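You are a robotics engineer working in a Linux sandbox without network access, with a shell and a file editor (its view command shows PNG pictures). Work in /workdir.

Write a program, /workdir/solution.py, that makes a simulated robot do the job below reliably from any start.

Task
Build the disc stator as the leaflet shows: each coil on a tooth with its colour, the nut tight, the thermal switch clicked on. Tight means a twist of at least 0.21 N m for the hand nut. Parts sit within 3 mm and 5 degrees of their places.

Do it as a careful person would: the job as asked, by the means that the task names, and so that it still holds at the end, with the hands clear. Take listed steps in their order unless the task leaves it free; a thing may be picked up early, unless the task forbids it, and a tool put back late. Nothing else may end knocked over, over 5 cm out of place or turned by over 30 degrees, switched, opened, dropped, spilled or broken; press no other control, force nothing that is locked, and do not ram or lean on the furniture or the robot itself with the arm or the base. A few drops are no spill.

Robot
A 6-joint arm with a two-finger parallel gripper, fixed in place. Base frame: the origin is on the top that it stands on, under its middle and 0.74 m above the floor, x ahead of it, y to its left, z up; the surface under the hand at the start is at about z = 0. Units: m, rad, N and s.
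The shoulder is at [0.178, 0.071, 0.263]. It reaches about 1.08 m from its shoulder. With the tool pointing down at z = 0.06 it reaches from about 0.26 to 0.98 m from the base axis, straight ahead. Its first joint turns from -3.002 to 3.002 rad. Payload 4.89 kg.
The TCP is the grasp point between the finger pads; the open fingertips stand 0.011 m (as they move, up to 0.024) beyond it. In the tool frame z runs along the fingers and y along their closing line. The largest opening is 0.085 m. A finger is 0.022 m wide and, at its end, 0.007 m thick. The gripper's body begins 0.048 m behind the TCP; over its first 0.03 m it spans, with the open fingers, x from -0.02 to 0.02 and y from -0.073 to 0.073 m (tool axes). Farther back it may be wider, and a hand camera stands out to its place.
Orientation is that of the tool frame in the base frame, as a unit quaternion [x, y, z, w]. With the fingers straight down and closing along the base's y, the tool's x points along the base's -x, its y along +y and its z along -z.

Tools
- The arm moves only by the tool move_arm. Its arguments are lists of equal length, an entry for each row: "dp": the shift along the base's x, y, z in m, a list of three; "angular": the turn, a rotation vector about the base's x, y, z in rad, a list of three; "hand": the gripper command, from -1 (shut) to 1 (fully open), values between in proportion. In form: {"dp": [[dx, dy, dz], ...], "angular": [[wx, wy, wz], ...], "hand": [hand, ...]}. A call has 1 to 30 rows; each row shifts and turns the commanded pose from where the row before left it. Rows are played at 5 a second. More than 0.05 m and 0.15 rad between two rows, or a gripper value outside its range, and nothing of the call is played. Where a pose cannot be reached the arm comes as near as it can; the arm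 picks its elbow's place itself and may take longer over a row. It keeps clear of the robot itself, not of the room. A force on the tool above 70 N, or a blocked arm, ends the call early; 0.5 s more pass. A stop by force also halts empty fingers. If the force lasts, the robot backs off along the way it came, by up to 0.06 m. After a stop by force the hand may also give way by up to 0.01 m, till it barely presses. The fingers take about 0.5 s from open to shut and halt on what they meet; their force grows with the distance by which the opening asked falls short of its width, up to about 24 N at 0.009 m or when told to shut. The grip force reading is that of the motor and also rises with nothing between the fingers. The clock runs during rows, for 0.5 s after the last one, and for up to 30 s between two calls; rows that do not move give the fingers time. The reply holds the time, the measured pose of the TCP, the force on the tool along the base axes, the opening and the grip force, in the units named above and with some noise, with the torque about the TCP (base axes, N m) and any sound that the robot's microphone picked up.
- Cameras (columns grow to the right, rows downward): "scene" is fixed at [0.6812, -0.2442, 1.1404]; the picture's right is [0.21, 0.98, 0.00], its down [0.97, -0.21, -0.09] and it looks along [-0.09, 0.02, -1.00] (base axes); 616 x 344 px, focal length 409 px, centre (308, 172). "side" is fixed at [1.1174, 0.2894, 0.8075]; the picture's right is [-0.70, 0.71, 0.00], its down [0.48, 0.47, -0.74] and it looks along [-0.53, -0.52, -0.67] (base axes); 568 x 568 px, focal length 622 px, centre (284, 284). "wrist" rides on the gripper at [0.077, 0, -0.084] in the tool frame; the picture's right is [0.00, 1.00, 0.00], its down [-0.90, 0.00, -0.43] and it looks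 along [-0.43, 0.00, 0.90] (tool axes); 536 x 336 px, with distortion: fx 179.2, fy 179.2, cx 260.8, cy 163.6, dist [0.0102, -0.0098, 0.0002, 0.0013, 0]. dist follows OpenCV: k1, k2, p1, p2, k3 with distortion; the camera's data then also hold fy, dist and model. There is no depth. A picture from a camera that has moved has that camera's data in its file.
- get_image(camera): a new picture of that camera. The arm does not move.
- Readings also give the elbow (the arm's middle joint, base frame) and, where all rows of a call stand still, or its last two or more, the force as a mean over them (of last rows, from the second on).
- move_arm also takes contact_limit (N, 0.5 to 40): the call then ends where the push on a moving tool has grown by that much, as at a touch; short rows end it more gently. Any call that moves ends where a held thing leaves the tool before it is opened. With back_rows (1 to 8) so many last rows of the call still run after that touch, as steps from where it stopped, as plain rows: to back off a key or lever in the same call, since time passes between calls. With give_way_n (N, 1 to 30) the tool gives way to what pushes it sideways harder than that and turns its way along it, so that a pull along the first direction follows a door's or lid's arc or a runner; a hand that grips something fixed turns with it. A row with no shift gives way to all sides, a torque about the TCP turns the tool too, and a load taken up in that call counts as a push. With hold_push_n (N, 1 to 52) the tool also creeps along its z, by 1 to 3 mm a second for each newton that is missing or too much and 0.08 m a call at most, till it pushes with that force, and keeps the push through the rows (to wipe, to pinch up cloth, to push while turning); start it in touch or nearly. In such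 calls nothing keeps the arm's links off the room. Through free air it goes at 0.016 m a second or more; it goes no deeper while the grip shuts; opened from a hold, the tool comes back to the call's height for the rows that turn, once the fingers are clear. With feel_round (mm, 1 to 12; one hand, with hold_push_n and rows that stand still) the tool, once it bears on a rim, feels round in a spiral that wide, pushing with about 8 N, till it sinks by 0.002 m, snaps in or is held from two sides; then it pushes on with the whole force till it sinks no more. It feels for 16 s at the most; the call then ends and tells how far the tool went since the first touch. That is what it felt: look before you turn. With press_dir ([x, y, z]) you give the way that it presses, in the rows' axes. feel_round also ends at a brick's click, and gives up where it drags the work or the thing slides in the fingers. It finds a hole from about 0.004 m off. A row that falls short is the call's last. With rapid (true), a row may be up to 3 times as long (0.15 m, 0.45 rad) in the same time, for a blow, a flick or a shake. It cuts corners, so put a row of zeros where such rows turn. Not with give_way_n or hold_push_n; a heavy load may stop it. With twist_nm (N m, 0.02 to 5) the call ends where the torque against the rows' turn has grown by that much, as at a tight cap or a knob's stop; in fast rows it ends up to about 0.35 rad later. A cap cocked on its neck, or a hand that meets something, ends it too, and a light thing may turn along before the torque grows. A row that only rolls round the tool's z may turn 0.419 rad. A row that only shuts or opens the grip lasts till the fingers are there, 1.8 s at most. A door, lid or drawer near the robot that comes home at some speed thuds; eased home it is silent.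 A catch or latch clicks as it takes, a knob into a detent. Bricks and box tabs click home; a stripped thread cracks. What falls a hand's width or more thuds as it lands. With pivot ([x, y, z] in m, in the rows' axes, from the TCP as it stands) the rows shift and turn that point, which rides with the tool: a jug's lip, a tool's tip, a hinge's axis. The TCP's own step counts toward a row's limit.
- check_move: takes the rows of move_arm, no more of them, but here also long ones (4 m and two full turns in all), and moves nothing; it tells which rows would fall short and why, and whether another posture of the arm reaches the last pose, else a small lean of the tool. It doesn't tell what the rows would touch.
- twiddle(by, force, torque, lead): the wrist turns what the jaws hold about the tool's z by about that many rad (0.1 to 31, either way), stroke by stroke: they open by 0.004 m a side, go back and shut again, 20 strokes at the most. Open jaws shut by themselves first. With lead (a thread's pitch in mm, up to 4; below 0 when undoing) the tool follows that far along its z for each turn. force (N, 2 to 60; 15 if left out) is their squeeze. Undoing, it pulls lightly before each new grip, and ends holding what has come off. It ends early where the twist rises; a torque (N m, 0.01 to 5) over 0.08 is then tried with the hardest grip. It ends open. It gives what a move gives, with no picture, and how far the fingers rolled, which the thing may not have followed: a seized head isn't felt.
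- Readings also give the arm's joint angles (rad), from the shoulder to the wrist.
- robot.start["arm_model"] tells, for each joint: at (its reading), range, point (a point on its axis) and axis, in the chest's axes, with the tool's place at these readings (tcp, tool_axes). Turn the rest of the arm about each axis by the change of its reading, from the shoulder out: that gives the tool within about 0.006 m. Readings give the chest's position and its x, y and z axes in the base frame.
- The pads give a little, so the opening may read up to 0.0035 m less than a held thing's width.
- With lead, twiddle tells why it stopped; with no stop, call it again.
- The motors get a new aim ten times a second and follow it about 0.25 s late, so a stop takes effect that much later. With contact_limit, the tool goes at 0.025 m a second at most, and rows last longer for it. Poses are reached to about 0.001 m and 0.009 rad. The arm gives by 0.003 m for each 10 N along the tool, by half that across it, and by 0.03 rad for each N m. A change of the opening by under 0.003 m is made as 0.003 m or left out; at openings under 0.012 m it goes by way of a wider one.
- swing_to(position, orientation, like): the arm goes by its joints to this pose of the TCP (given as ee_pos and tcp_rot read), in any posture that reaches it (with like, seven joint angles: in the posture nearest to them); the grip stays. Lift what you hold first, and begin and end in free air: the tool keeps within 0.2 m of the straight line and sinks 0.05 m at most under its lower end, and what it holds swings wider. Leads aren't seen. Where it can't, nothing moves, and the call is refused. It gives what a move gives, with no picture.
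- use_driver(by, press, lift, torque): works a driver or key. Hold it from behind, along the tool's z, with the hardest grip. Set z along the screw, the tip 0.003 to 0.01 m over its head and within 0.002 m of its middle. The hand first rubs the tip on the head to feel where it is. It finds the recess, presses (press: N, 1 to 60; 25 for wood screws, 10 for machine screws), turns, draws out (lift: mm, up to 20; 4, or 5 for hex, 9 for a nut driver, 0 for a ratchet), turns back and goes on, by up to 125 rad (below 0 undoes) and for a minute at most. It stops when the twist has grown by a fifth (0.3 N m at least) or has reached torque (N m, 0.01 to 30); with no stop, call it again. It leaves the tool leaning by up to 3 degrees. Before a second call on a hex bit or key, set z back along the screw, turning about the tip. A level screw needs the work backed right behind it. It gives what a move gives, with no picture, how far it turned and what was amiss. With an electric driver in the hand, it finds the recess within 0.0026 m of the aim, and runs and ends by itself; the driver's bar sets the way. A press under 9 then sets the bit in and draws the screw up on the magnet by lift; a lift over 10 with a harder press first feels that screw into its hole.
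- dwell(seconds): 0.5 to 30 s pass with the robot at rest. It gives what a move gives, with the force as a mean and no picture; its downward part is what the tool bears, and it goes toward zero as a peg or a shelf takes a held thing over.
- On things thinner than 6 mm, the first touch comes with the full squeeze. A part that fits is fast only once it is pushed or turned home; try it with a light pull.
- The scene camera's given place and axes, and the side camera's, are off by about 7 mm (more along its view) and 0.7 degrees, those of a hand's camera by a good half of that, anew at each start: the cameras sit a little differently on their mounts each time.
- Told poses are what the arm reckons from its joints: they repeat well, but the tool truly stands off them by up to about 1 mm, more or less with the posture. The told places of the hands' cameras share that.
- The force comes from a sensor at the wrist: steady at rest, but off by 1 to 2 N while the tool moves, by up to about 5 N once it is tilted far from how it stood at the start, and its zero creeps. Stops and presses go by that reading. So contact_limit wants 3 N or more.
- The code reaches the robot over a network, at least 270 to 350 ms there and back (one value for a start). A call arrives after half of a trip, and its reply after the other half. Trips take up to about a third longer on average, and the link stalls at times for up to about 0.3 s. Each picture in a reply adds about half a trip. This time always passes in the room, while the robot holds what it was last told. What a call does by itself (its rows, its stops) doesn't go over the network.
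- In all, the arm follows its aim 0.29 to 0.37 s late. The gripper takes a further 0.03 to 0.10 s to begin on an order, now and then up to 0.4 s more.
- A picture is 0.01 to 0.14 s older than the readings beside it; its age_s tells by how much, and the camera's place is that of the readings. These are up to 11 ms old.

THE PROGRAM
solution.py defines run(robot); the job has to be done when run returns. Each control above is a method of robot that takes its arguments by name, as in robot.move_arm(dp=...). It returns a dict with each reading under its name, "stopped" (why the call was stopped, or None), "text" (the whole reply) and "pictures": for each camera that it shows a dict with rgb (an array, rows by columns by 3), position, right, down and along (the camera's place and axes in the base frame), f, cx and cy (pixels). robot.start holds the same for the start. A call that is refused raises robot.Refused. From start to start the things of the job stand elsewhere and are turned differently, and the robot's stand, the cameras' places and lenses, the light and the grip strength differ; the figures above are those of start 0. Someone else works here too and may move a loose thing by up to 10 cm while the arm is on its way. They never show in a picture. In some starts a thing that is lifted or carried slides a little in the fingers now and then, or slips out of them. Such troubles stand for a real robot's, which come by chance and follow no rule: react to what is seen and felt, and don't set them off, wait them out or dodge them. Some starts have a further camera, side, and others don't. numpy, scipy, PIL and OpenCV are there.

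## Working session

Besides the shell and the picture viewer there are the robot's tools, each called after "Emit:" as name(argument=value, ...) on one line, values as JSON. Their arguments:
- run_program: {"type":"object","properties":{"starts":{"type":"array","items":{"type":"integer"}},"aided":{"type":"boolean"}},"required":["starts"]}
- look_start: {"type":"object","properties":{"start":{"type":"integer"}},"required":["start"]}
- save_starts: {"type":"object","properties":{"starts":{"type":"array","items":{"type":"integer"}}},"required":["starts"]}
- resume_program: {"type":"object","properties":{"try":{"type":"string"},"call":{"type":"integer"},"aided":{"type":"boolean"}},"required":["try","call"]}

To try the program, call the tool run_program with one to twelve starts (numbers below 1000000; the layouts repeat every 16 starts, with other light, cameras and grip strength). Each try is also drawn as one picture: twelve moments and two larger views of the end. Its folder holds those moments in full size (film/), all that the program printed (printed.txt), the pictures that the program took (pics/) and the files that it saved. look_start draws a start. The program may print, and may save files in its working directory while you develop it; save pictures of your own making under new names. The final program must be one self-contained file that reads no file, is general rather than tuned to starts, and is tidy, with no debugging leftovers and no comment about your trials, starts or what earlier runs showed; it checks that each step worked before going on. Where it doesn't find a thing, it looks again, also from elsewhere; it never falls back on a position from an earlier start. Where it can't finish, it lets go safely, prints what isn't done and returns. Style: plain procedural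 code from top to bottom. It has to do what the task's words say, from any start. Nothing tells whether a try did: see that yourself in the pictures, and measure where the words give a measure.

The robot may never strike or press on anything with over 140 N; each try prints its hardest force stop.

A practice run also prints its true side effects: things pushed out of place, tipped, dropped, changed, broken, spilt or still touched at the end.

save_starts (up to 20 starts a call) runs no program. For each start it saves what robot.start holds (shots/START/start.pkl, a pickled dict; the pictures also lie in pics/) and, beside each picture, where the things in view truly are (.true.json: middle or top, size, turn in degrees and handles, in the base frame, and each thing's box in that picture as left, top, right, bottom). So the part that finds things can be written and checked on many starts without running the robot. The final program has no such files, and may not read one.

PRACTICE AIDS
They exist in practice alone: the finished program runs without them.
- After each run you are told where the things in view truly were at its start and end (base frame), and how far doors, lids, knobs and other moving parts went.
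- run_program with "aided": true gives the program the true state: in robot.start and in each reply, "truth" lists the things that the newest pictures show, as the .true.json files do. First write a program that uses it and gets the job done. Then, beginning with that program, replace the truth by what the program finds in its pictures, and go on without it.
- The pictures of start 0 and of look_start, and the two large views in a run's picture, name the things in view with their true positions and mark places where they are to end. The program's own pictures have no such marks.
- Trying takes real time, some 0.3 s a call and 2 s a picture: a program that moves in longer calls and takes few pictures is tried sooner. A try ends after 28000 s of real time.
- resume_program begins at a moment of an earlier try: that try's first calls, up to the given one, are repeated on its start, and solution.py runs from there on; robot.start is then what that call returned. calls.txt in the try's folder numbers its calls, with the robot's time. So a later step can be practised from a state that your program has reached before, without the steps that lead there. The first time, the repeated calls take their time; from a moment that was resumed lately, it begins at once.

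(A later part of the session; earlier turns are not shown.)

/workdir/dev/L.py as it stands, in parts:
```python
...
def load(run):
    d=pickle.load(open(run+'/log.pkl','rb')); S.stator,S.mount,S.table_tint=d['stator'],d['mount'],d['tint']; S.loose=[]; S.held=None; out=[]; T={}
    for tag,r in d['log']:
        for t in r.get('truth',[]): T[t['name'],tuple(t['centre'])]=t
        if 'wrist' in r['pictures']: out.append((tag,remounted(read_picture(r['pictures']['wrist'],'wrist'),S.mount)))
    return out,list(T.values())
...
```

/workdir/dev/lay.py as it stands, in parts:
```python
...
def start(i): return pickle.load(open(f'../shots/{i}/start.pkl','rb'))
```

```bash
cd /workdir; cat src/c_stator.py src/d_parts.py src/e_find.py
```

```text
# ---------------------------------------------------------------- the stator

def on_stator(x, y, z):
    return S.stator[0] + S.stator[1] @ [x, y, z]


def dot_places(centre, yaw):
    return np.array([[centre[0], centre[1], TOOTH_TOP] + DOT_RING * heading(yaw + angle) for angle in TOOTH_ANGLES])


def spot_stator(picture):
    """Score and pose of the best ring of nine coloured dots; the holder lies in the gap that faces a plate's edge."""
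    step = 0.0025
    points = square(0.9, step) + [0.3, -0.1, TOOTH_TOP]
    pixels = project(picture, points)
    rgb = sample(picture.rgb, pixels)
    colour = rgb / (np.abs(cv2.blur(rgb, (41, 41))) + 4)
    colour = np.linalg.norm(colour - colour.mean(2, keepdims=True), axis=2) * in_view(picture, pixels)
    colour = np.minimum(colour, 0.5)
    patch = square(0.08, step)
    disc = np.float32(np.linalg.norm(patch, axis=2) < 0.08)
    mean, mean_square = (cv2.filter2D(image, -1, disc / disc.sum()) for image in (colour, colour ** 2))
    spread = np.sqrt(np.maximum(mean_square - mean ** 2, 0) + 0.02 ** 2) * np.sqrt(disc.sum())
    rings = []
    for phase in np.arange(10) * 2 * PI / 90:
        gaps = np.linalg.norm(patch[:, :, None, :2] - dot_places(STILL, phase)[:, :2], axis=3).min(2)
        template = np.exp(-(gaps / DOT_RADIUS) ** 4)
        template = np.float32((template - (template * disc).sum() / disc.sum()) * disc)
        scores = cv2.filter2D(colour, -1, template / np.linalg.norm(template)) / spread
        rings.append((scores.max(), points.reshape(-1, 3)[scores.argmax()] * [1, 1, 0], phase))
    score, centre, phase = max(rings, key=lambda ring: ring[0])

    def plate_contrast(yaw):
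        rim = np.vstack([np.linspace([1, -1, 0], [1, 1, 0], 21) @ turn((yaw + k * PI / 2) * UP).T for k in range(4)])
        pixels = [project(picture, centre + PLATE_TOP * UP + (PLATE_HALF + gap) * rim) for gap in (-0.006, 0.007)]
        inside, outside = (sample(picture.rgb, side)[:, 1] for side in pixels)
        return np.sum((outside - inside) / (np.abs(outside + inside) + 8) * in_view(picture, pixels[1]))

    return score, (centre, turn(max(phase + np.arange(9) * 2 * PI / 9, key=plate_contrast) * UP))


def dot_pixel(picture, place):
    """Where the middle of the coloured dot near a place shows in the picture, or None."""
    patch = square(0.011, 0.0005)
    for _ in range(4):
        pixels = project(picture, place + patch)
        colour = np.ptp(sample(picture.rgb, pixels), axis=2)
        low, high = np.percentile(colour, [25, 92])
        if high - low < 10 or not in_view(picture, pixels).all():
            return None
        weight = np.clip(2 * (colour - low) / (high - low) - 0.5, 0, 1) * (np.linalg.norm(patch, axis=2) < 0.011)
        place = place + np.average(patch.reshape(-1, 3), axis=0, weights=weight.ravel())
    radius = 0.0005 * np.sqrt(weight.sum() / PI)
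    return project(picture, place) if abs(radius - DOT_RADIUS) < 0.0015 else None


def calibrate(pictures):
    """Fits the stator's pose and the wrist camera's mount to the dots; returns the share of dots that agree."""
    guess = np.array([*S.stator[0][:2], bearing(S.stator[1][:, 0]), 0, 0, 0, 0, 0, 0])

    def misses(values):
        shown = np.array([project(remounted(picture, values[3:]), dot_places(values, values[2]))
                          for picture in pictures])
        return np.concatenate([np.nan_to_num(shown - found).ravel(), values[3:] / 0.03])

    for _ in range(3):
        found = np.full((len(pictures), 9, 2), np.nan)
        for view, picture in enumerate(pictures):
            for tooth, place in enumerate(dot_places(guess, guess[2])):
                pixel = dot_pixel(remounted(picture, guess[3:]), place)
                if pixel is not None:
                    found[view, tooth] = pixel
        guess = least_squares(misses, guess, loss="soft_l1", f_scale=0.5).x
    S.stator, S.mount = (np.array([*guess[:2], 0]), turn(guess[2] * UP)), guess[3:]
    errors = np.linalg.norm(misses(guess)[:-6].reshape(found.shape), axis=2)
    return np.mean((errors < 1) & ~np.isnan(found[..., 0]))


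def tints_at(pictures, points):
    """The median tint of each group of points, over the pictures that show them."""
    tints = []
    for picture in pictures:
        pixels = project(picture, points)
        tints.append(np.where(in_view(picture, pixels)[..., None], tint(sample(picture.rgb, pixels)), np.nan))
    return np.nanmedian(np.concatenate(tints, axis=1), axis=1)


def find_stator():
    """Finds the stator, sets the wrist camera right on its dots, and reads the colour of each tooth."""
    for attempt in range(6):
        S.mount = np.zeros(6)
        score, pose = max((spot_stator(take_picture(camera)) for camera in ("scene", "wrist")), key=lambda s: s[0])
        if score < 0.55:
            posture = posture_of((np.array([*here()[0][:2], 0.42]), here()[1]))
            glide(pose_of(posture), pose_of(posture + [0.3 * (attempt + 1) * (-1) ** attempt, 0, 0, 0, 0, 0]))
            continue
        S.stator = pose
        score, pose = spot_stator(look_at(on_stator(0, 0, TOOTH_TOP), 0.3))
        if score < 0.55:
            continue
        S.stator = pose
        outwards = bearing(pose[0] - SHOULDER)
        pictures = [look_at(on_stator(0, 0, TOOTH_TOP), distance, outwards + yaw, pitch) for distance, yaw, pitch in
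                    ((0.26, 1.0, 0.0), (0.17, 1.8, 0.1), (0.2, 2.6, -0.15), (0.16, 3.4, 0.2), (0.24, 4.2, 0.3),
                     (0.18, 5.0, 0.0))]
        if calibrate(pictures) < 0.6:
            continue
        pictures = [remounted(picture, S.mount) for picture in pictures]
        ring = np.array([[on_stator(*0.17 * heading(angle)) for angle in np.linspace(-2, 2, 60)]])
        S.table_tint = tints_at(pictures, ring)[0]
        dots = dot_places(S.stator[0], bearing(S.stator[1][:, 0]))[:, None] + square(0.002, 0.002).reshape(-1, 3)
        S.colours = [max(COILS, key=lambda coil: np.dot(dot, TINTS[coil]) / np.linalg.norm(TINTS[coil]))
                     for dot in tints_at(pictures, dots) - S.table_tint]
        if all(S.colours.count(coil) == 3 for coil in COILS):
            return
    raise Unfinished("the stator was not found")


# ---------------------------------------------------------------- seeing the parts

def edges(points, normals, contrast):
    """Rows of point, normal and the colour weights that fall by about one across the edge, along the normal."""
    return np.hstack([points, normals, np.tile(contrast, (len(points), 1))])


def circle(radius, height, contrast, count=32):
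    normals = np.array([heading(angle) for angle in np.arange(count) * 2 * PI / count])
    return edges(radius * normals + height * UP, normals, contrast)


def polygon(corners, offset, contrast):
    """The sides of a counter-clockwise polygon round the origin, moved outwards by an offset."""
    sides = []
    for a, b in zip(corners, np.roll(corners, -1, axis=0)):
        normal = np.cross(b - a, UP) / np.linalg.norm(b - a)
        sides.append(edges(np.linspace(a, b, 12)[1:-1] + offset * normal, np.tile(normal, (10, 1)), contrast))
    return np.vstack(sides)


def outline(kind, axes, sight):
    """The edges of a part's upper face, about its middle, when it lies with these axes and is seen along sight."""
    top, contrast = SIZES[kind][2] / 2, np.array(CONTRASTS[kind])
    if kind in COILS:
        hole = np.array([[x, side * (0.0133 + x * np.tan(PI / 9)), top]
                         for x, side in ((-0.0146, 1), (-0.0146, -1), (0.0146, -1), (0.0146, 1))])
        rows = np.vstack([polygon(hole, 0.0074, contrast), polygon(hole, 0.0, -contrast)])
    elif kind == BOARD:
        rings = [circle(radius, 0.003 - top, contrast * side, 12)
                 for radius, side in ((0.0288, -1), (0.0326, 1), (0.0368, -1), (0.0406, 1))]
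        rows = np.vstack([circle(0.0448, 0.003 - top, -contrast - 0.25, 64)] + rings)
    elif kind == SWITCH:
        order = np.roll([0, 1, 2], 2 - np.argmax(np.abs(axes[2])))
        x, y, top = np.array(SIZES[kind])[order] / 2
        axes = axes[:, order] * ([1, 1, 1] if axes[2, order[2]] > 0 else [1, -1, -1])
        rows = polygon(np.array([[-x, y, top], [-x, -y, top], [x, -y, top], [x, y, top]]), 0.0, contrast)
        facing = rows[:, 3:6] @ axes.T @ sight < -0.1 * np.linalg.norm(sight)
        rows = np.vstack([rows, rows[facing] * [1, 1, -1, 1, 1, 1, 0.5, 0.5, 0.5]])
    else:
        hole = -contrast / 2 - 0.5 if kind == NUT else [-0.8, -0.8, -0.8]
        rows = np.vstack([circle(SIZES[kind][0] / 2 - 0.0005, top, contrast), circle(0.0052, top, hole, 16)])
    return np.hstack([rows[:, :3] @ axes.T, rows[:, 3:6] @ axes.T, rows[:, 6:]])


def is_table(tints):
    return (np.abs(tints[..., 1] - tints[..., 0]) < 0.07) & (np.abs(tints.sum(-1)) < 0.12)


def balanced(picture):
    """The picture with its colours scaled so that the bare table is about (1, 1, 1)."""
    rgb = picture.rgb / np.float32(np.exp([S.table_tint[0], 0, S.table_tint[1]]))
    tints = tint(cv2.GaussianBlur(rgb, (0, 0), 1.2))
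    green = rgb[:picture.rows, :, 1]
    table = green[is_table(tints[:picture.rows]) & (green > np.median(green) / 2)]
    level = np.median(table) if table.size > 2000 else np.percentile(green, 85)
    return SimpleNamespace(**{**vars(picture), "rgb": rgb / np.float32(level), "tints": tints})


def table_share(picture, points):
    """The share of some points at which the picture shows bare table."""
    pixels = project(picture, points)
    return np.mean(is_table(sample(picture.tints, pixels)) & in_view(picture, pixels))


def search(picture, kind, pose, half, most=1):
    """Likely poses of a part within a square round a pose, at its height and with any turn about the upright."""
    sight = pose[0] - picture.position
    step = max(0.001, 0.9 * np.linalg.norm(sight) / picture.focal[0])
    reach = int((spread_of(kind) + 0.01) / step) + 3
    level = np.median(outline(kind, pose[1], sight)[:, 2])
    grid = square(half + reach * step, step) + pose[0]
    plan = cv2.GaussianBlur(sample(picture.rgb, project(picture, grid + level * UP)), (0, 0), 0.6)
    yaws = np.arange(30) * PI / 15 if kind in COILS else np.arange(12) * PI / 12 if kind == SWITCH else [0.0]
    scores = []
    for yaw in yaws:
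        rows = outline(kind, turn(yaw * UP) @ pose[1], sight)
        flat = rows[:, :2] + (level - rows[:, 2:3]) * sight[:2] / sight[2]
        template = np.zeros((2 * reach + 1, 2 * reach + 1, 3), np.float32)
        for side in (-1, 1):
            x, y = np.rint(flat / step + 1.1 * side * rows[:, 3:5]).clip(-reach, reach).astype(int).T + reach
            np.add.at(template, (y, x), -side * rows[:, 6:] / len(rows))
        scores.append(cv2.matchTemplate(plan, template, cv2.TM_CCORR))
    best, which = np.max(scores, axis=0), np.argmax(scores, axis=0)
    peaks = np.argwhere((best == cv2.dilate(best, np.ones((reach // 2, reach // 2)))) & (best > 0.15))
    peaks = sorted(peaks, key=lambda peak: -best[tuple(peak)])[:most]
    return [(grid[y + reach, x + reach], turn(yaws[which[y, x]] * UP) @ pose[1]) for y, x in peaks]


def refine(picture, kind, pose, freedom, frame=np.eye(3)):
    """Fits a part's outline to the picture's edges; returns the pose and the share of the outline that is there.

    freedom tells how far the part may be shifted along, and turned about, the axes of the frame.
    """
    rows = outline(kind, pose[1], pose[0] - picture.position)
    freedom, offsets = np.array(freedom) * [1, 1, 1, 1, 1, kind not in ROUND], np.arange(-16, 17) / 4

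    def moved(values):
        return pose[0] + frame @ (values * freedom)[:3], turn(frame @ (values * freedom)[3:])

    def shown(values, outwards=0.0):
        position, rotation = moved(values)
        return project(picture, position + (rows[:, :3] + outwards * rows[:, 3:6]) @ rotation.T)

    def misses(values):
        return np.append(((shown(values) - found) * normals).sum(1) * strong, 0.3 * values)

    values = np.zeros(6)
    for nearness in (4.0, 2.5, 1.5):
        pixels = shown(values)
        normals = shown(values, 0.0005) - pixels
        normals /= np.linalg.norm(normals, axis=1, keepdims=True) + 1e-9
        profile = sample(picture.rgb, pixels[:, None] + offsets[:, None] * normals[:, None])
        profile = (profile * rows[:, None, 6:]).sum(2)
        fall = profile[:, :-8] - profile[:, 8:]
        peak = (fall * np.exp(-0.5 * (offsets[4:-4] / nearness) ** 2)).argmax(1)
        strength = fall[np.arange(len(rows)), peak]
        weight = np.maximum(fall - 0.6 * strength[:, None], 1e-9) * (np.abs(np.arange(25) - peak[:, None]) <= 5)
        found = pixels + normals * ((weight @ offsets[4:-4]) / weight.sum(1))[:, None]
        strong = strength > 0.2
        values = least_squares(misses, values, loss="soft_l1", f_scale=0.4, max_nfev=12).x
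    position, rotation = moved(values)
    slack = 0.5 + 0.0003 * picture.focal[0] / np.linalg.norm(position - picture.position)
    there = strong & (np.abs(misses(values)[:-6]) < slack)
    return (position, rotation @ pose[1]), there.sum() / (40 if kind == SWITCH else len(rows))


def face_points(kind, pose):
    """Points on a part's upper face, just inside its outline."""
    rows = outline(kind, pose[1], -UP)[:40 if kind in COILS else 64 if kind == BOARD else 32]
    return pose[0] + rows[:, :3] - 0.003 * rows[:, 3:6]


def has_its_colour(picture, kind, pose):
    seen = np.median(sample(picture.tints, project(picture, face_points(kind, pose))), axis=0)
    return np.linalg.norm(seen - TINTS[kind]) < 0.04 + 0.55 * np.linalg.norm(TINTS[kind])


def resting_poses(kind, place):
    """The ways in which a part can lie on the table at a place."""
    turns = (STILL, [PI / 2, 0, 0], [0, PI / 2, 0]) if kind == SWITCH else (STILL,)
    return [(np.array([*place[:2], np.abs(turn(way)[2]) @ SIZES[kind] / 2]), turn(way)) for way in turns]


def parts_in(picture, kind, place, half):
    """The parts of a kind that the picture shows on the table, within a square round a place; best first."""
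    parts = []
    for rest in resting_poses(kind, place):
        for pose in search(picture, kind, rest, half, most=40):
            ring = pose[0] + circle(spread_of(kind) + 0.012, 0.0, STILL)[:, :3]
            if table_share(picture, ring) > 0.4 and has_its_colour(picture, kind, pose):
                pose, quality = refine(picture, kind, pose, ON_TABLE)
                sharpness = quality / np.sqrt(np.linalg.norm(pose[0] - picture.position))
                if quality > (0.8 if kind == SWITCH else 0.5 if kind == BOARD else 0.6):
                    parts.append(SimpleNamespace(kind=kind, pose=pose, quality=quality, sharpness=sharpness,
                                                 is_read=False))
    return sorted(parts, key=lambda part: -part.quality)


# ---------------------------------------------------------------- keeping track of the loose parts

def forget(part):
    S.loose = [other for other in S.loose if other is not part]
    S.last_seen = part.pose[0] * [1, 1, 0]


def note_parts(picture, place, half):
    """Brings the list of loose parts up to date within a square; where two finds overlap the larger counts."""
    picture = balanced(picture)
    S.views = S.views[-40:] + [picture]
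    S.loose = [part for part in S.loose if table_share(picture, face_points(part.kind, part.pose)) < 0.8]
    for kind in SIZES:
        for part in parts_in(picture, kind, place, half):
            overlap = [apart(other.pose[0], part.pose[0]) < 0.7 * (spread_of(kind) + spread_of(other.kind))
                       for other in S.loose]
            if all((spread_of(kind), part.sharpness) > (spread_of(other.kind), other.sharpness)
                   for other, clash in zip(S.loose, overlap) if clash):
                S.loose = [other for other, clash in zip(S.loose, overlap) if not clash] + [part]
    log('parts', [(p.kind[:6], p.pose[0], round(p.quality, 2)) for p in S.loose if apart(p.pose[0], place) < half])


def survey(distance, yaw=None):
    """Looks over the table round the stator, place by place; yields after each picture."""
    places = [(0.12, 0.3), (-0.1, 0.3), (-0.14, 0), (-0.1, -0.3), (0.12, -0.3), (0.12, 0)]
    if distance < 0.3:
        places = [(x, side * y) for x, side in ((0.28, 1), (0.07, -1), (-0.14, 1)) for y in np.arange(-2, 3) * 0.24]
    for x, y in places:
        note_parts(look_at(on_stator(x, y, 0), distance, yaw), on_stator(x, y, 0), 0.85 * distance)
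        yield


def known(kind):
    return [part for part in S.loose if part.kind == kind]


def look_for(kind, count):
    """Searches until so many loose parts of a kind are known: first where one was last seen, then everywhere."""
    for distance, yaw in ((0.28, None), (0.22, 0.0), (0.22, 2.1), (0.22, 4.2)):
        if len(known(kind)) < count and S.last_seen is not None:
            note_parts(look_at(S.last_seen, distance, yaw), S.last_seen, 0.85 * distance)
    for distance, yaw in ((0.36, 0.0), (0.25, None), (0.25, 2.5)):
        if len(known(kind)) < count:
            any(len(known(kind)) >= count for _ in survey(distance, yaw))
    if len(known(kind)) < count:
        raise Unfinished(f"a {kind} was not found")


def follow(part, picture):
    """Corrects a part's pose from a close picture; false if the picture does not show it there."""
    picture, pose = balanced(picture), part.pose
    for _ in range(2):
        pose, quality = refine(picture, part.kind, pose, ON_TABLE)
    log('follow', part.kind, pose[0], pose[0] - part.pose[0], turn_between(part.pose[1], pose[1])[2], quality)
    if quality < (0.76 if part.kind in COILS else 0.62) or not has_its_colour(picture, part.kind, pose):
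        return False
    part.pose = pose
    return True


def confirm(part, picture):
    """Follows a part in a picture or, as shadows and reflections may hide it, in a few from elsewhere."""
    for pitch in (0.25, -0.2, None):
        if follow(part, picture):
            return
        if pitch is None or table_share(balanced(picture), face_points(part.kind, part.pose)) > 0.8:
            break
        picture = look_at(part.pose[0], 0.22, pitch=pitch)
    forget(part)
    note_parts(picture, part.pose[0], 0.16)
    raise Setback(f"the {part.kind} is not as it was seen before")


def end_darkness(picture, pose, end):
    """How much darker the middle of one end of the switch is than its rim."""
    face = np.array([[x, y, end * SIZES[SWITCH][2] / 2] for x in (-0.003, 0, 0.003, -0.0088, 0.0088)
                     for y in (-0.001, 0, 0.001)])
    green = sample(picture.rgb, project(picture, pose[0] + face @ pose[1].T))[:, 1]
    return 1 - green[:9].mean() / green[9:].mean()


def read_switch(part):
    """Makes sure how the switch lies, and turns its pose so that the socket is at the end against z."""
    picture = balanced(look_at(part.pose[0], 0.17, pitch=0.25))
    seen = parts_in(picture, SWITCH, part.pose[0], 0.02)
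    if not seen:
        forget(part)
        raise Setback("the thermal switch is not where it was seen")
    part.pose, darkness = seen[0].pose, {}
    for end in (1, -1):
        normal = end * part.pose[1][:, 2]
        for yaw, pitch in ((bearing(normal), -0.4), (bearing(-normal), 0.85)):
            if abs(normal[2]) < 0.5 and end not in darkness:
                picture = look_at(part.pose[0], 0.17, yaw, pitch)
                follow(part, picture)
            sight = picture.position - part.pose[0]
            if normal @ sight > 0.4 * np.linalg.norm(sight):
                darkness[end] = end_darkness(picture, part.pose, end) - 0.15
    log('switch', part.pose, darkness)
    if not darkness:
        raise Setback("neither end of the thermal switch could be seen")
    if darkness.get(1, 0) > darkness.get(-1, 0):
        part.pose = part.pose[0], part.pose[1] @ turn([PI, 0, 0])
    part.is_read = True
```

```bash
cd /workdir; cat src/f_handle.py src/g_fit.py src/z_log.py
```

```text
# ---------------------------------------------------------------- picking up and putting down

def grips_on(part):
    """Where the fingers can close on a part: the middle, the direction and the width of each grip."""
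    position, axes = part.pose
    if part.kind in COILS:
        return [(position + axes @ [x, side * y, 0], bearing(axes[:, 0]) + side * angle, width)
                for x, y, angle, width in COIL_GRIPS for side in ((1, -1) if angle else (1,))]
    if part.kind == SWITCH:
        return [(position, bearing(axes[:, k]), SIZES[SWITCH][k]) for k in (0, 1) if abs(axes[2, k]) < 0.5]
    return [(position, angle, 0.034 if part.kind == BUSH else 0.032) for angle in np.arange(12) * PI / 12]


def grasps_on(part, grips, pitches, tip_height):
    """Tool poses for some grips, in the part's frame, with the fingertips so high above the part's foot."""
    grasps = []
    for middle, direction, width in grips:
        for yaw in (direction + PI / 2, direction - PI / 2):
            for pitch in pitches:
                axes = tool_axes(yaw, pitch)
                tip = middle * [1, 1, 0] + 0.008 * np.sin(pitch) * heading(yaw)
                tip[2] = tip_height + 0.011 * abs(np.sin(pitch))
                pose = backed((tip, axes), tip_length(width))
                cost = sum(strain(backed(pose, back), width + GRIP_PLAY, part) for back in (0, 0.05, LOOK_BACK))
                grasps.append(SimpleNamespace(pose=compose(invert(part.pose), pose), width=width, pitch=pitch,
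                                              cost=cost + 0.3 * pitch ** 2 + effort(pose) + 0.3 * (width > 0.05)))
    return [grasp for grasp in grasps if grasp.cost < np.inf]


def can_grasp(part, grasp):
    pose = compose(part.pose, grasp.pose)
    return within_reach(backed(pose, LOOK_BACK), pose)


def plan_fitting(part, seats):
    """The easiest upright grasp that also suits one of the seats, and that seat; or None."""
    if part.pose[1][2, 2] < 0.9:
        return None
    options = []
    grips = grips_on(part)[:1] if part.kind in COILS + (SWITCH,) else grips_on(part)
    grasps = {height: grasps_on(part, grips, [0.0], height) for height in {seat.tip_height for seat in seats}}
    for seat in seats:
        for grasp in grasps[seat.tip_height]:
            for yaw in seat.turns:
                pose = seat.pose[0], turn(yaw * UP) @ seat.pose[1]
                tool = compose(pose, grasp.pose)
                cost = sum(strain(backed(tool, back), grasp.width + GRIP_PLAY, S.stator) for back in (0, 0.07))
                options.append((grasp.cost + cost + 0.01 * abs(posture_of(tool)[5]), grasp, pose))
    for cost, grasp, pose in sorted(options, key=lambda option: option[0])[:4]:
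        tool = compose(pose, grasp.pose)
        if cost < 0.6 and can_grasp(part, grasp) and within_reach(backed(tool, 0.07), tool):
            return grasp, pose
    return None


def ways_to_shift(part):
    """Grasps for moving a part elsewhere, easiest first, each with the axes that the part is to have there."""
    options = []
    pitches = np.radians([-45, -40, -30, -20, -10, 0, 10, 20, 30, 40, 45, 50, 55])
    for grasp in grasps_on(part, grips_on(part), pitches, 0.006 if part.kind == BOARD else 0.003):
        closing = part.pose[1] @ grasp.pose[1][:, 1]
        for tilt in (0, PI / 2, -PI / 2):
            axes = turn(tilt * closing) @ part.pose[1]
            gain = axes[2, 2] > min(part.pose[1][2, 2] + 0.5, 0.9)
            if -0.8 < grasp.pitch + tilt < 1.0 and (gain or tilt == 0):
                options.append((grasp.cost + (0 if gain else 1), grasp, axes))
    return sorted(options, key=lambda option: option[0])[:15]


def pick(part, grasp, rest):
    """Looks at a part once more from above the grasp, takes it and lifts it."""
    set_opening(grasp.width + GRIP_PLAY)
    travel(backed(compose(part.pose, grasp.pose), LOOK_BACK))
    confirm(part, take_picture())
    pose = compose(part.pose, grasp.pose)
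    if np.linalg.norm(here()[0] - backed(pose, LOOK_BACK)[0]) > 0.02:
        travel(backed(pose, LOOK_BACK))
    glide(backed(pose, 0.035))
    settle(backed(pose, 0.035))
    if not feel_to(pose):
        set_opening(0.0)
    forget(part)
    log('grip', part.kind, S.now["opening"], here()[0] - pose[0])
    if abs(S.now["opening"] - grasp.width) > (0.01 if grasp.width > 0.05 else 0.004):
        let_go(grasp.width + GRIP_PLAY)
        raise Setback(f"the fingers did not close on the {part.kind}")
    position, axes = compose(invert(here()), part.pose)
    position[1] = invert(grasp.pose)[0][1]
    S.held = SimpleNamespace(kind=part.kind, width=S.now["opening"], pose=(position, axes), rest=rest)
    glide(backed(pose, 0.06))


def let_go(opening):
    """Opens the fingers and draws them back."""
    S.held = None
    set_opening(opening)
    play(*rows_through([backed(here(), 0.06)]))


def free_spots(kind):
    """Bare places on the table that the upright hand reaches with ease, the handiest first."""
    disc = square(0.05, 0.0125).reshape(-1, 3)
    spots = []
    for x in np.arange(-0.12, 0.33, 0.03):
        for y in np.arange(-0.42, 0.43, 0.03):
            spot = on_stator(x, y, 0.0)
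            room = room_at(spot[None] + 0.01 * UP)[0] - spread_of(kind)
            if 0.38 < apart(spot, SHOULDER) < 0.8 and bearing(spot - SHOULDER) > -1.35 and room > 0.025:
                if any(table_share(view, spot + disc) > 0.97 for view in S.views):
                    spots.append((apart(spot, here()[0]) + 20 * max(0.07 - room, 0), spot))
    return [spot for _, spot in sorted(spots, key=lambda spot: spot[0])]


def put_down():
    """Sets the held part down on a free spot, lying as its entry rest tells, where it is easy to take again."""
    kind, options = S.held.kind, []
    for rank, spot in enumerate(free_spots(kind)[:50]):
        for yaw in np.arange(16) * PI / 8:
            axes = turn(yaw * UP) @ S.held.rest
            pose = spot + np.abs(axes[2]) @ SIZES[kind] / 2 * UP, axes
            tool = compose(pose, invert(S.held.pose))
            cost = sum(strain(backed(tool, back), S.held.width + GRIP_PLAY) for back in (0, 0.06))
            askew = np.sin(bearing(axes[:, 0]) - bearing(spot - SHOULDER)) ** 2
            options.append((cost + 0.1 * askew + effort(tool) + 0.003 * rank, tool, pose))
    for cost, tool, pose in sorted(options, key=lambda option: option[0])[:150]:
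        part = SimpleNamespace(kind=kind, pose=pose, quality=1.0, sharpness=0.0, is_read=False)
        handy = pose[1][2, 2] > 0.9 or any(way[0] < 0.8 for way in ways_to_shift(part))
        if cost < 4 and handy and within_reach(shifted(tool, 0.03 * UP), tool):
            travel(shifted(tool, 0.03 * UP))
            feel_to(shifted(tool, -0.004 * UP), 5)
            log('down', kind, pose[0], cost, here()[0] - tool[0])
            let_go(S.held.width + GRIP_PLAY)
            S.loose.append(part)
            return
    raise Unfinished(f"there is no free spot for the {kind}")


def shift_aside(part):
    """Moves a part that lies awkwardly to a free spot, and stands it up; behind the post that takes a folded wrist."""
    ways = {}
    for S.wrist in (-1, 1):
        ways[S.wrist] = ways_to_shift(part)
    for side in sorted(ways, key=lambda side: ways[side][0][0] - 0.15 * side if ways[side] else np.inf):
        for cost, grasp, rest in ways[side]:
            if cost < 4:
                fold_wrist(side)
                if can_grasp(part, grasp):
                    log('shift', part.kind, part.pose[0], side, cost, grasp.pitch, grasp.width)
                    pick(part, grasp, rest)
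                    put_down()
                    fold_wrist(1)
                    return
    log('ways', [(side, [w[0] for w in ways[side][:3]]) for side in ways])
    raise Unfinished(f"a {part.kind} lies out of reach")


def fetch(kind, seats):
    """Takes a part so that it can go straight down on a seat, moving it first if need be; returns where it goes."""
    for _ in range(5):
        look_for(kind, len(seats))
        parts = sorted(known(kind), key=lambda part: -part.quality)[:len(seats)]
        part = min(parts, key=lambda part: apart(part.pose[0], S.stator[0]))
        if kind == SWITCH and not part.is_read:
            read_switch(part)
        plan = plan_fitting(part, seats)
        if plan:
            pick(part, plan[0], part.pose[1])
            return plan[1]
        shift_aside(part)
    raise Setback(f"the {kind} could not be laid ready")


# ---------------------------------------------------------------- fitting

def seats_for(kind):
    """Where parts of a kind belong, the turns in which they fit there, and how high to grip them for it."""
    def seat(radius, angle, foot, turns, tip_height):
        pose = on_stator(*(radius * heading(angle)[:2]), foot + SIZES[kind][2] / 2), turn(angle * UP) @ S.stator[1]
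        return SimpleNamespace(pose=pose, turns=turns, tip_height=tip_height)

    if kind in COILS:
        return [seat(COIL_RING, angle, SEAT, [0.0], 0.013 if abs(np.cos(angle)) < 0.6 else 0.008)
                for angle, colour in zip(TOOTH_ANGLES, S.colours) if colour == kind]
    if kind == SWITCH:
        return [seat(TAB_RING, 0.0, SEAT, [PI / 2, -PI / 2], 0.008)]
    foot, tip_height = {BUSH: (SEAT, 0.009), BOARD: (BOARD_SEAT, 0.007), NUT: (NUT_SEAT, 0.003)}[kind]
    return [seat(0.0, 0.0, foot, np.arange(8) * PI / 4, tip_height)]


def is_seated(picture, kind, seat):
    pose = seat.pose[0], turn(seat.turns[0] * UP) @ seat.pose[1]
    found, quality = refine(picture, kind, pose, (0.002, 0.002, 0.0, 0.0, 0.0, 0.03))
    log('seated', kind, (found[0] - pose[0]) * 1000, quality, has_its_colour(picture, kind, pose))
    return quality > 0.55 and apart(found[0], pose[0]) < 0.0025 and has_its_colour(picture, kind, pose)


def free_seats(kind):
    picture = balanced(look_at(on_stator(0.02, 0, TOOTH_TOP), 0.24, pitch=0.1))
    return [seat for seat in seats_for(kind) if not is_seated(picture, kind, seat)]


def bring_over(pose, height):
    """Carries the held part so high above a pose and sees how far it has slid; returns the tool pose that seats it."""
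    travel(shifted(compose(pose, invert(S.held.pose)), height * UP))
    picture, expected = balanced(take_picture()), compose(here(), S.held.pose)
    seen, quality = max((refine(picture, S.held.kind, shifted(expected, -slide * UP), IN_HAND)
                         for slide in (0.0, 0.004, 0.008, 0.012)), key=lambda fit: fit[1])
    log('held', S.held.kind, (seen[0] - expected[0]) * 1000, quality)
    if quality < 0.25:
        raise Setback(f"the {S.held.kind} has moved in the fingers")
    if expected[0][2] - seen[0][2] > 0.0015:
        S.held.pose = compose(invert(here()), shifted(expected, (seen[0] - expected[0]) * UP))
    tool = compose(pose, invert(S.held.pose))
    settle(shifted(tool, height * UP))
    return tool


def press(force, **options):
    play([STILL] * 10, [STILL] * 10, hold_push_n=force, **options)


def slide_on(kind, pose):
    """Lowers a coil over its tooth, or the bush or the board over the stud."""
    entry = (TOOTH_TOP if kind in COILS else STUD_TOP) - pose[0][2] + SIZES[kind][2] / 2
    tool = bring_over(pose, entry + 0.012)
    feel_to(shifted(tool, -0.005 * UP))
    log('slide', kind, (here()[0] - tool[0]) * 1000, S.now["force"])
    if here()[0][2] - tool[0][2] > 0.003:
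        press(9, feel_round=3)
        feel_to((np.array([*here()[0][:2], tool[0][2] - 0.005]), here()[1]))
        log('slide again', kind, (here()[0] - tool[0]) * 1000, S.now["force"])
    if here()[0][2] - tool[0][2] > 0.003:
        glide(shifted(here(), entry * UP))
        raise Setback(f"the {kind} did not go down")
    let_go(S.held.width + 0.009)


def roll_to(angle, lead=0.0, **options):
    """Rolls the hand to an angle of its last joint, sinking by lead for each turn; returns why it stopped early."""
    way = angle - S.now["joint angles"][6]
    count = int(abs(way) / 0.4) + 1
    return play([-lead * way / count / (2 * PI) * UP] * count, [-way / count * UP] * count, **options)


def regrip_nut(place):
    """Opens, rolls back and gently takes the nut again with the TCP at a place; returns the torque read unloaded."""
    width = SIZES[NUT][0]
    set_opening(width + 0.010)
    roll_to(-NUT_STROKE)
    settle((place, here()[1]))
    unloaded = S.robot.dwell(seconds=1)["moment"][2]
    for opening in width + np.array([0.004, 0.001, -0.002, -0.005]):
        set_opening(opening)
    if S.now["opening"] < width - 0.003:
        let_go(width + GRIP_PLAY)
        raise Setback("the hand nut is not on the stud")
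    return unloaded


def tighten_nut(place):
    """Turns the nut on in small steps with the full grip; returns the greatest twist that it bore."""
    unloaded, twists = regrip_nut(place), [0.0]
    set_opening(0.0)
    while len(twists) < 45 and twists[-1] < AIMED_TWIST:
        play([STILL] * 4, [-0.03 * UP] + [STILL] * 3)
        twists.append(S.now["moment"][2] - unloaded)
    log('twists', unloaded, np.array(twists))
    return max(twists)


def screw_on_nut(pose):
    """Sets the nut on the stud, runs it down stroke by stroke and tightens it by the torque at the wrist."""
    tool = bring_over(pose, NUT_TRAVEL + 0.015)
    feel_to(tool, 5)
    log('nut on', (here()[0] - tool[0]) * 1000, S.now["force"])
    if here()[0][2] - tool[0][2] > NUT_TRAVEL + 0.002:
        press(6, feel_round=2)
        log('nut felt', (here()[0] - tool[0]) * 1000, S.now["force"])
    roll_to(NUT_STROKE, hold_push_n=4)
    S.held, left = None, NUT_TRAVEL
    place = np.array([*here()[0][:2], NUT_SEAT + 0.0265])
    for _ in range(12):
        regrip_nut(place + left * UP)
        stop = roll_to(NUT_STROKE, min(left, THREAD_PITCH), twist_nm=0.1)
        left = max(left - THREAD_PITCH * NUT_STROKE / PI, 0)
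        log('stroke', stop, (here()[0] - place) * 1000, S.now["force"], S.now["moment"], S.now["opening"])
        if stop and tighten_nut(place + left * UP) > LEAST_TWIST + 0.04:
            let_go(SIZES[NUT][0] + GRIP_PLAY)
            return
    let_go(SIZES[NUT][0] + GRIP_PLAY)
    raise Unfinished("the hand nut did not come tight")


def click_on_switch(pose):
    """Presses the switch home on its tab; if no click is heard, tries it with a light pull."""
    tool = bring_over(pose, 0.03)
    for force in (22, 32):
        feel_to(tool, 5)
        log('switch on', (here()[0] - tool[0]) * 1000, S.now["force"], pose[1][:, 0] @ S.stator[1])
        press(force, feel_round=2)
        log('pressed', (here()[0] - tool[0]) * 1000, S.now["force"], "snap" in S.now["text"])
        if "snap" in S.now["text"]:
            let_go(S.held.width + GRIP_PLAY)
            return
        settle(shifted(tool, 0.02 * UP))
    raise Setback("the thermal switch did not click on")


def fit_one(kind, seats):
    pose = fetch(kind, seats)
    if kind == NUT:
        screw_on_nut(pose)
    elif kind == SWITCH:
        click_on_switch(pose)
    else:
        slide_on(kind, pose)


def fit_all(kind):
    """Fits all parts of a kind, looking at the stator after each try."""
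    for _ in range(14):
        try:
            if S.held is not None:
                put_down()
            fold_wrist(1)
            seats = free_seats(kind)
            if not seats:
                return
            fit_one(kind, seats)
        except Setback as setback:
            print(f"Trying again: {setback}.")
            log('SETBACK', setback)
    raise Unfinished(f"the {kind} could not be fitted")


def run(robot):
    S.robot, S.now, S.opening, S.wrist = robot, robot.start, FULL_OPENING, 1
    S.held, S.loose, S.views, S.last_seen = None, [], [], None
    to_do = [*COILS, BUSH, BOARD, NUT, SWITCH]
    try:
        find_stator()
        list(survey(0.36))
        while to_do:
            fit_all(to_do[0])
            to_do.pop(0)
    except (Unfinished, Setback, robot.Refused) as reason:
        print(f"Stopped: {reason}. Not done: {', '.join(to_do)}.")
    else:
        print("The stator is built.")


import pickle
np.set_printoptions(precision=4, suppress=True, linewidth=200)
LOG = open('log.txt', 'w'); REC = []; TRUTH = {}
def fmt(x):
    if isinstance(x, (float, np.floating)): return f'{x:.4g}'
    if isinstance(x, np.ndarray) and x.ndim == 1: return '[' + ' '.join(f'{v:.4f}'.rstrip('0') if abs(x).max() < 1.2 else f'{v:.2f}' for v in x) + ']'
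    if isinstance(x, (list, tuple)): return '(' + ' '.join(fmt(v) for v in x) + ')'
    return str(x).replace('\n', '')
def log(*a):
    print(f"{S.now['clock']:.0f} c{Spy.n} p{len(REC)-1}", *[fmt(x) for x in a], file=LOG, flush=True)
class Spy:
    n = 0
    def __init__(self, r): self.r = r; self.start = r.start; self.Refused = r.Refused
    def __getattr__(self, name):
        def call(**k):
            rep = getattr(self.r, name)(**k); Spy.n += 1
            if name == 'get_image':
                import inspect
                REC.append(dict(pic=rep['pictures'], truth=rep.get('truth'), now={a: b for a, b in S.now.items() if a not in ('pictures', 'truth')}, held=None if S.held is None else dict(vars(S.held)), by=[f.function for f in inspect.stack()[2:6]]))
            elif name == 'move_arm' and (rep['stopped'] and not any(o in k for o in ('contact_limit', 'twist_nm', 'hold_push_n')) or 'heard' in rep['text'] or 'out of reach' in rep['text']):
                log('!!', rep['stopped'], [l for l in rep['text'].split('\n') if 'heard' in l or 'reach' in l], np.array(rep['ee_pos']))
            elif name == 'check_move' and rep.get('would fall short'): log('short', str(rep['would fall short'])[:150])
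            return rep
        return call
real_run = run
def run(robot):
    try:
        real_run(Spy(robot))
    finally:
        pickle.dump(dict(rec=REC, stator=S.stator, mount=S.mount, tint=S.table_tint, colours=S.colours), open('rec.pkl', 'wb'))
```

```bash
cd /workdir; cat dev/L.py dev/lay.py dev/sum.sh; python3 - <<'E'
import pickle,glob,numpy as np
np.set_printoptions(precision=3,suppress=True,linewidth=200)
for i in range(36):
    try: s=pickle.load(open(f'shots/{i}/start.pkl','rb'))
    except Exception as e: print(i,e); continue
    print(i,i%16,np.array(s['ee_pos']),np.array(s['tcp_rot']),np.array(s['joint angles']),list(s['pictures']))
E
```

```text
import sys,pickle,time,glob; sys.path.insert(0,'../src')
def build(*names):
    src=''.join(open(f'/workdir/src/{n}.py').read() for n in names); g={'__name__':'sol'}; exec(compile(src,'sol','exec'),g); return g
G=build(*[f.split('/')[-1][:-3] for f in sorted(glob.glob('/workdir/src/[a-h]_*.py'))]); globals().update({k:v for k,v in G.items() if k!='__name__'})
np.set_printoptions(precision=3,suppress=True,linewidth=160)
RUNS=sorted(glob.glob('/workdir/runs/01[23]_*'))
S.wrist=1
def load(run):
    d=pickle.load(open(run+'/log.pkl','rb')); S.stator,S.mount,S.table_tint=d['stator'],d['mount'],d['tint']; S.loose=[]; S.held=None; out=[]; T={}
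    for tag,r in d['log']:
        for t in r.get('truth',[]): T[t['name'],tuple(t['centre'])]=t
        if 'wrist' in r['pictures']: out.append((tag,remounted(read_picture(r['pictures']['wrist'],'wrist'),S.mount)))
    return out,list(T.values())
def show(ims,cols,name='m',gain=1.0):
    ims=[np.clip(np.asarray(i,float)*gain,0,255).astype(np.uint8) for i in ims]; ims=[i if i.ndim==3 else np.dstack([i]*3) for i in ims]
    while len(ims)%cols: ims.append(ims[0]*0)
    cv2.imwrite(f'/workdir/tmp/{name}.png',np.vstack([np.hstack(ims[k:k+cols]) for k in range(0,len(ims),cols)])[:,:,::-1])
def rec(run):
    d=pickle.load(open(glob.glob(f'/workdir/runs/{run}*')[0]+'/rec.pkl','rb')); S.stator,S.mount,S.table_tint,S.colours=d['stator'],d['mount'],d['tint'],d['colours']; S.loose=[]; S.held=None; S.views=[]
    for r in d['rec']:
        cam=list(r['pic'])[0]; r['p']=read_picture(r['pic'][cam],cam)
        if cam=='wrist': r['p']=remounted(r['p'],S.mount)
        r['tool']=(np.array(r['now']['ee_pos']),Rotation.from_quat(r['now']['tcp_rot']).as_matrix())
    return d['rec']
def crop(p,centre,half=55,z=3,marks=(),gain=1.3):
    u=project(p,centre).round().astype(int); im=cv2.getRectSubPix(p.rgb*gain,(2*half+1,2*half+1),(float(u[0]),float(u[1]))); im=cv2.resize(im,None,fx=z,fy=z,interpolation=cv2.INTER_CUBIC)
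    for pts,col in marks:
        for q in (project(p,pts)-u+half+0.5)*z-0.5: cv2.circle(im,(int(round(q[0])),int(round(q[1]))),1,col,-1)
    return im
from ba import *
import json
def truth(i):
    T={}
    for c in ['scene','side','wrist']:
        try:
            for t in json.load(open(f'../shots/{i}/pics/000_{c}.true.json'))['things']: T.setdefault((t['name'],tuple(t['centre'])),t)
        except FileNotFoundError: pass
    return list(T.values())
def start(i): return pickle.load(open(f'../shots/{i}/start.pkl','rb'))
#!/bin/bash
for d in /workdir/runs/$1*; do echo "== $(basename $d)"; grep -E "$2" $d/log.txt | cut -c1-${3:-200}; done
0 0 [ 0.39 -0.29  0.37] [0. 1. 0. 0.] [-1.031 -0.161  0.     1.913  1.754  1.571 -1.031] ['scene', 'wrist', 'side']
1 1 [ 0.442 -0.329  0.294] [0. 1. 0. 0.] [-0.981  0.058  0.     1.911  1.967  1.571 -0.981] ['scene', 'wrist', 'side']
2 2 [ 0.487 -0.026  0.313] [-0.001  1.     0.     0.   ] [-0.38  -0.152  0.     2.056  1.904  1.571 -0.382] ['scene', 'wrist', 'side']
3 3 [ 0.511 -0.105  0.27 ] [0. 1. 0. 0.] [-0.522 -0.016  0.     2.053  2.037  1.571 -0.522] ['scene', 'wrist', 'side']
4 4 [ 0.326 -0.38   0.371] [0. 1. 0. 0.] [-1.253 -0.098  0.     1.855  1.759  1.571 -1.255] ['scene', 'wrist', 'side']
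5 5 [ 0.412 -0.301  0.35 ] [0. 1. 0. 0.] [-1.    -0.089  0.     1.901  1.813  1.571 -1.   ] ['scene', 'wrist', 'side']
6 6 [ 0.328 -0.465  0.335] [-0.001  1.     0.     0.   ] [-1.302  0.101  0.     1.752  1.854  1.571 -1.302] ['scene', 'wrist', 'side']
7 7 [ 0.258 -0.449  0.373] [ 0.001  1.    -0.001  0.   ] [-1.431 -0.031  0.     1.789  1.758  1.571 -1.429] ['scene', 'wrist', 'side']
8 8 [ 0.318 -0.539  0.356] [0. 1. 0. 0.] [-1.351  0.234  0.     1.538  1.772  1.571 -1.351] ['scene', 'wrist', 'side']
9 9 [ 0.45  -0.055  0.358] [-0.001  1.    -0.001  0.   ] [-0.487 -0.274  0.     2.032  1.758  1.573 -0.489] ['scene', 'wrist', 'side']
10 10 [ 0.448 -0.347  0.333] [ 0.     1.     0.001 -0.001] [-0.99   0.066  0.     1.796  1.861  1.571 -0.99 ] ['scene', 'wrist', 'side']
11 11 [ 0.53  -0.124  0.355] [-0.001  1.     0.     0.   ] [-0.538 -0.033  0.     1.84   1.806  1.571 -0.539] ['scene', 'wrist', 'side']
12 12 [ 0.524 -0.039  0.352] [-0.001  1.     0.     0.   ] [-0.375 -0.082  0.     1.892  1.812  1.571 -0.377] ['scene', 'wrist', 'side']
13 13 [ 0.199 -0.583  0.343] [0. 1. 0. 0.] [-1.562  0.243  0.     1.56   1.803  1.571 -1.562] ['scene', 'wrist', 'side']
14 14 [ 0.478 -0.431  0.363] [-0.001  1.     0.     0.001] [-1.026  0.237  0.     1.515  1.752  1.571 -1.028] ['scene', 'wrist', 'side']
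15 15 [ 0.337 -0.545  0.281] [0. 1. 0. 0.] [-1.321  0.314  0.     1.634  1.948  1.571 -1.321] ['scene', 'wrist', 'side']
16 0 [ 0.553 -0.25   0.269] [0. 1. 0. 0.] [-0.716  0.195  0.     1.822  2.018  1.571 -0.716] ['scene', 'wrist', 'side']
17 1 [0.53  0.183 0.371] [0. 1. 0. 0.] [0.101 0.003 0.    1.759 1.761 1.571 0.101] ['scene', 'wrist', 'side']
18 2 [0.605 0.093 0.346] [0. 1. 0. 0.] [-0.075  0.133  0.     1.684  1.817  1.571 -0.075] ['scene', 'wrist', 'side']
19 3 [ 0.327 -0.398  0.334] [-0.001  1.    -0.001  0.   ] [-1.264 -0.037  0.     1.897  1.862  1.573 -1.265] ['scene', 'wrist', 'side']
20 4 [ 0.396 -0.393  0.314] [0.    1.    0.001 0.   ] [-1.126  0.07   0.     1.841  1.909  1.571 -1.124] ['scene', 'wrist', 'side']
21 5 [0.597 0.13  0.337] [-0.001  1.     0.     0.001] [-0.009  0.136  0.     1.703  1.843  1.571 -0.009] ['scene', 'wrist', 'side']
22 6 [ 0.507 -0.069  0.344] [0. 1. 0. 0.] [-0.456 -0.11   0.     1.937  1.827  1.571 -0.456] ['scene', 'wrist', 'side']
23 7 [ 0.121 -0.529  0.306] [0. 1. 0. 0.] [-1.709  0.113  0.     1.813  1.929  1.571 -1.709] ['scene', 'wrist', 'side']
24 8 [ 0.512 -0.321  0.37 ] [0. 1. 0. 0.] [-0.862  0.124  0.     1.634  1.758  1.571 -0.862] ['scene', 'wrist', 'side']
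25 9 [ 0.316 -0.306  0.322] [-0.002  1.    -0.001  0.   ] [-1.215 -0.237  0.     2.1    1.864  1.573 -1.218] ['scene', 'wrist', 'side']
26 10 [0.483 0.13  0.351] [0. 1. 0. 0.] [-0.01  -0.14   0.     1.944  1.805  1.571 -0.01 ] ['scene', 'wrist', 'side']
27 11 [ 0.417 -0.223  0.346] [0.    1.    0.001 0.   ] [-0.881 -0.192  0.     2.002  1.808  1.571 -0.881] ['scene', 'wrist', 'side']
28 12 [ 0.455 -0.07   0.336] [-0.001  1.     0.    -0.001] [-0.517 -0.241  0.     2.063  1.822  1.571 -0.517] ['scene', 'wrist', 'side']
29 13 [ 0.169 -0.427  0.298] [ 0.     1.    -0.001  0.   ] [-1.63  -0.103  0.     2.056  1.953  1.571 -1.63 ] ['scene', 'wrist', 'side']
30 14 [0.534 0.116 0.357] [ 0.     1.     0.    -0.001] [-0.038 -0.03   0.     1.827  1.798  1.571 -0.038] ['scene', 'wrist', 'side']
31 15 [0.457 0.14  0.281] [0. 1. 0. 0.] [ 0.016 -0.138  0.     2.131  1.995  1.571  0.016] ['scene', 'wrist', 'side']
32 0 [ 0.485 -0.028  0.357] [-0.001  1.    -0.001  0.001] [-0.386 -0.188  0.     1.969  1.782  1.573 -0.387] ['scene', 'wrist', 'side']
33 1 [ 0.598 -0.206  0.323] [ 0.001  1.    -0.001  0.001] [-0.6    0.201  0.     1.669  1.871  1.573 -0.599] ['scene', 'wrist', 'side']
34 2 [ 0.341 -0.464  0.316] [-0.001  1.     0.     0.   ] [-1.278  0.127  0.     1.773  1.901  1.571 -1.279] ['scene', 'wrist', 'side']
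35 3 [ 0.486 -0.337  0.305] [0. 1. 0. 0.] [-0.918  0.141  0.     1.785  1.927  1.571 -0.918] ['scene', 'wrist', 'side']
```

Emit:
save_starts(starts=[39,55,71,87])

```text
shots/39: start.pkl, pics/000_scene.true.json, pics/000_wrist.true.json, pics/000_side.true.json
shots/55: start.pkl, pics/000_scene.true.json, pics/000_wrist.true.json, pics/000_side.true.json
shots/71: start.pkl, pics/000_scene.true.json, pics/000_wrist.true.json, pics/000_side.true.json
shots/87: start.pkl, pics/000_scene.true.json, pics/000_wrist.true.json, pics/000_side.true.json
```

```bash
cd /workdir; python3 - <<'E'
import pickle,glob,numpy as np
np.set_printoptions(precision=3,suppress=True,linewidth=200)
for i in (39,55,71,87):
    s=pickle.load(open(f'shots/{i}/start.pkl','rb'))
    print(i,i%16,np.array(s['ee_pos']),np.array(s['tcp_rot']),np.array(s['joint angles']),list(s['pictures']))
E
ls runs | tail -8; head -12 runs/020_start39*/log.txt | cut -c1-250; head -20 runs/020_start39*/calls.txt | cut -c1-200; cat runs/020_start39*/printed.txt | head
```

```text
39 7 [-0.063 -0.383  0.378] [0. 1. 0. 0.] [ 1.6   -1.644  0.     1.503 -0.141  1.571  1.6  ] ['scene', 'wrist', 'side']
55 7 [ 0.089 -0.449  0.364] [0. 1. 0. 0.] [-1.808 -0.127  0.     1.901  1.773  1.571 -1.806] ['scene', 'wrist', 'side']
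71 7 [-0.038 -0.537  0.353] [0. 1. 0. 0.] [-1.998  0.112  0.     1.691  1.803  1.571 -1.998] ['scene', 'wrist', 'side']
87 7 [ 0.287 -0.47   0.364] [0. 1. 0. 0.] [-1.381  0.049  0.     1.731  1.78   1.571 -1.379] ['scene', 'wrist', 'side']
019_start6
019_start7
020_start37
020_start38
020_start39
020_start43
020_start45
020_start46
0 c2 p1 route 1e+06 [0.1652 -0.5023 0.2555]
0 c3 p1 short row 2, 3, 4, 5, 6, 7, 8, 9, 10 (row 2: joint 2 at its end (1 is at the shoulder); short by 0.008 m and 0.017 rad; another posture of the arm reaches t
0 c3 p1 route 1e+06 [0.1661 -0.5035 0.2555]
0 c4 p1 short row 2, 3, 4, 5, 6, 7, 8, 9, 10 (row 2: joint 2 at its end (1 is at the shoulder); short by 0.008 m and 0.017 rad; another posture of the arm reaches t
0 c4 p1 route 1e+06 [0.1664 -0.505 0.2555]
0 c5 p1 short row 2, 3, 4, 5, 6, 7, 8, 9, 10 (row 2: joint 2 at its end (1 is at the shoulder); short by 0.009 m and 0.0 rad; another posture of the arm reaches the
0 c5 p1 route 1e+06 [0.164 -0.5014 0.2555]
0 c6 p1 short row 2, 3, 4, 5, 6, 7, 8, 9, 10 (row 2: joint 2 at its end (1 is at the shoulder); short by 0.008 m and 0.035 rad; another posture of the arm reaches t
0 c6 p1 route 1e+06 [0.1661 -0.5065 0.2555]
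0 c7 p1 short row 2, 3, 4, 5, 6, 7, 8, 9, 10, 11 (row 2: joint 2 at its end (1 is at the shoulder); short by 0.008 m and 0.017 rad; another posture of the arm reach
0 c7 p1 route 1e+06 [0.1652 -0.5077 0.2555]
0 c8 p1 short row 2, 3, 4, 5, 6, 7, 8 (row 2: joint 2 at its end (1 is at the shoulder); short by 0.027 m and 0.07 rad; another posture of the arm reaches the last 
1 0.2 s get_image
2 1.1 s get_image
3 1.9 s check_move
4 2.3 s check_move
5 2.7 s check_move
6 3.1 s check_move
7 3.5 s check_move
8 4.0 s check_move
9 4.4 s check_move
10 4.9 s check_move
11 5.2 s get_image
12 6.1 s get_image
13 6.9 s get_image
14 7.9 s check_move
15 8.3 s check_move
16 8.8 s check_move
17 9.2 s check_move
18 9.6 s check_move
19 10.1 s check_move
20 10.6 s check_move
Stopped: the stator was not found. Not done: red coil, yellow coil, blue coil, centre bush, connection board, hand nut, thermal switch.
Traceback (most recent call last):
  File "solution.py", line 1196, in run
    pickle.dump(dict(rec=REC, stator=S.stator, mount=S.mount, tint=S.table_tint, colours=S.colours), open('rec.pkl', 'wb'))
                                                                   ^^^^^^^^^^^^
AttributeError: 'types.SimpleNamespace' object has no attribute 'table_tint'
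```

Emit:
look_start(start=39)

```text
clock: 0.0
ee_pos: [-0.0627, -0.3832, 0.378]
tcp_rot: [0.0, 1.0, 0.0, 0.0]
force: [0.0, 0.0, 0.0]
moment: [0.0, 0.0, 0.0]
opening: 0.0851
finger_force: 0.0
joint angles: [1.6, -1.644, 0.0, 1.503, -0.141, 1.571, 1.6]
elbow: [0.066, -0.4239, 0.232]
chest position: [-0.0001, 0.0, 0.2631]
chest axes: [[1.0, -0.0002, 0.0], [0.0002, 1.0, 0.0], [0.0, 0.0, 1.0]]
pictures: runs/022_start39/pics/000_scene.png, runs/022_start39/pics/000_wrist.png, runs/022_start39/pics/000_side.png
```

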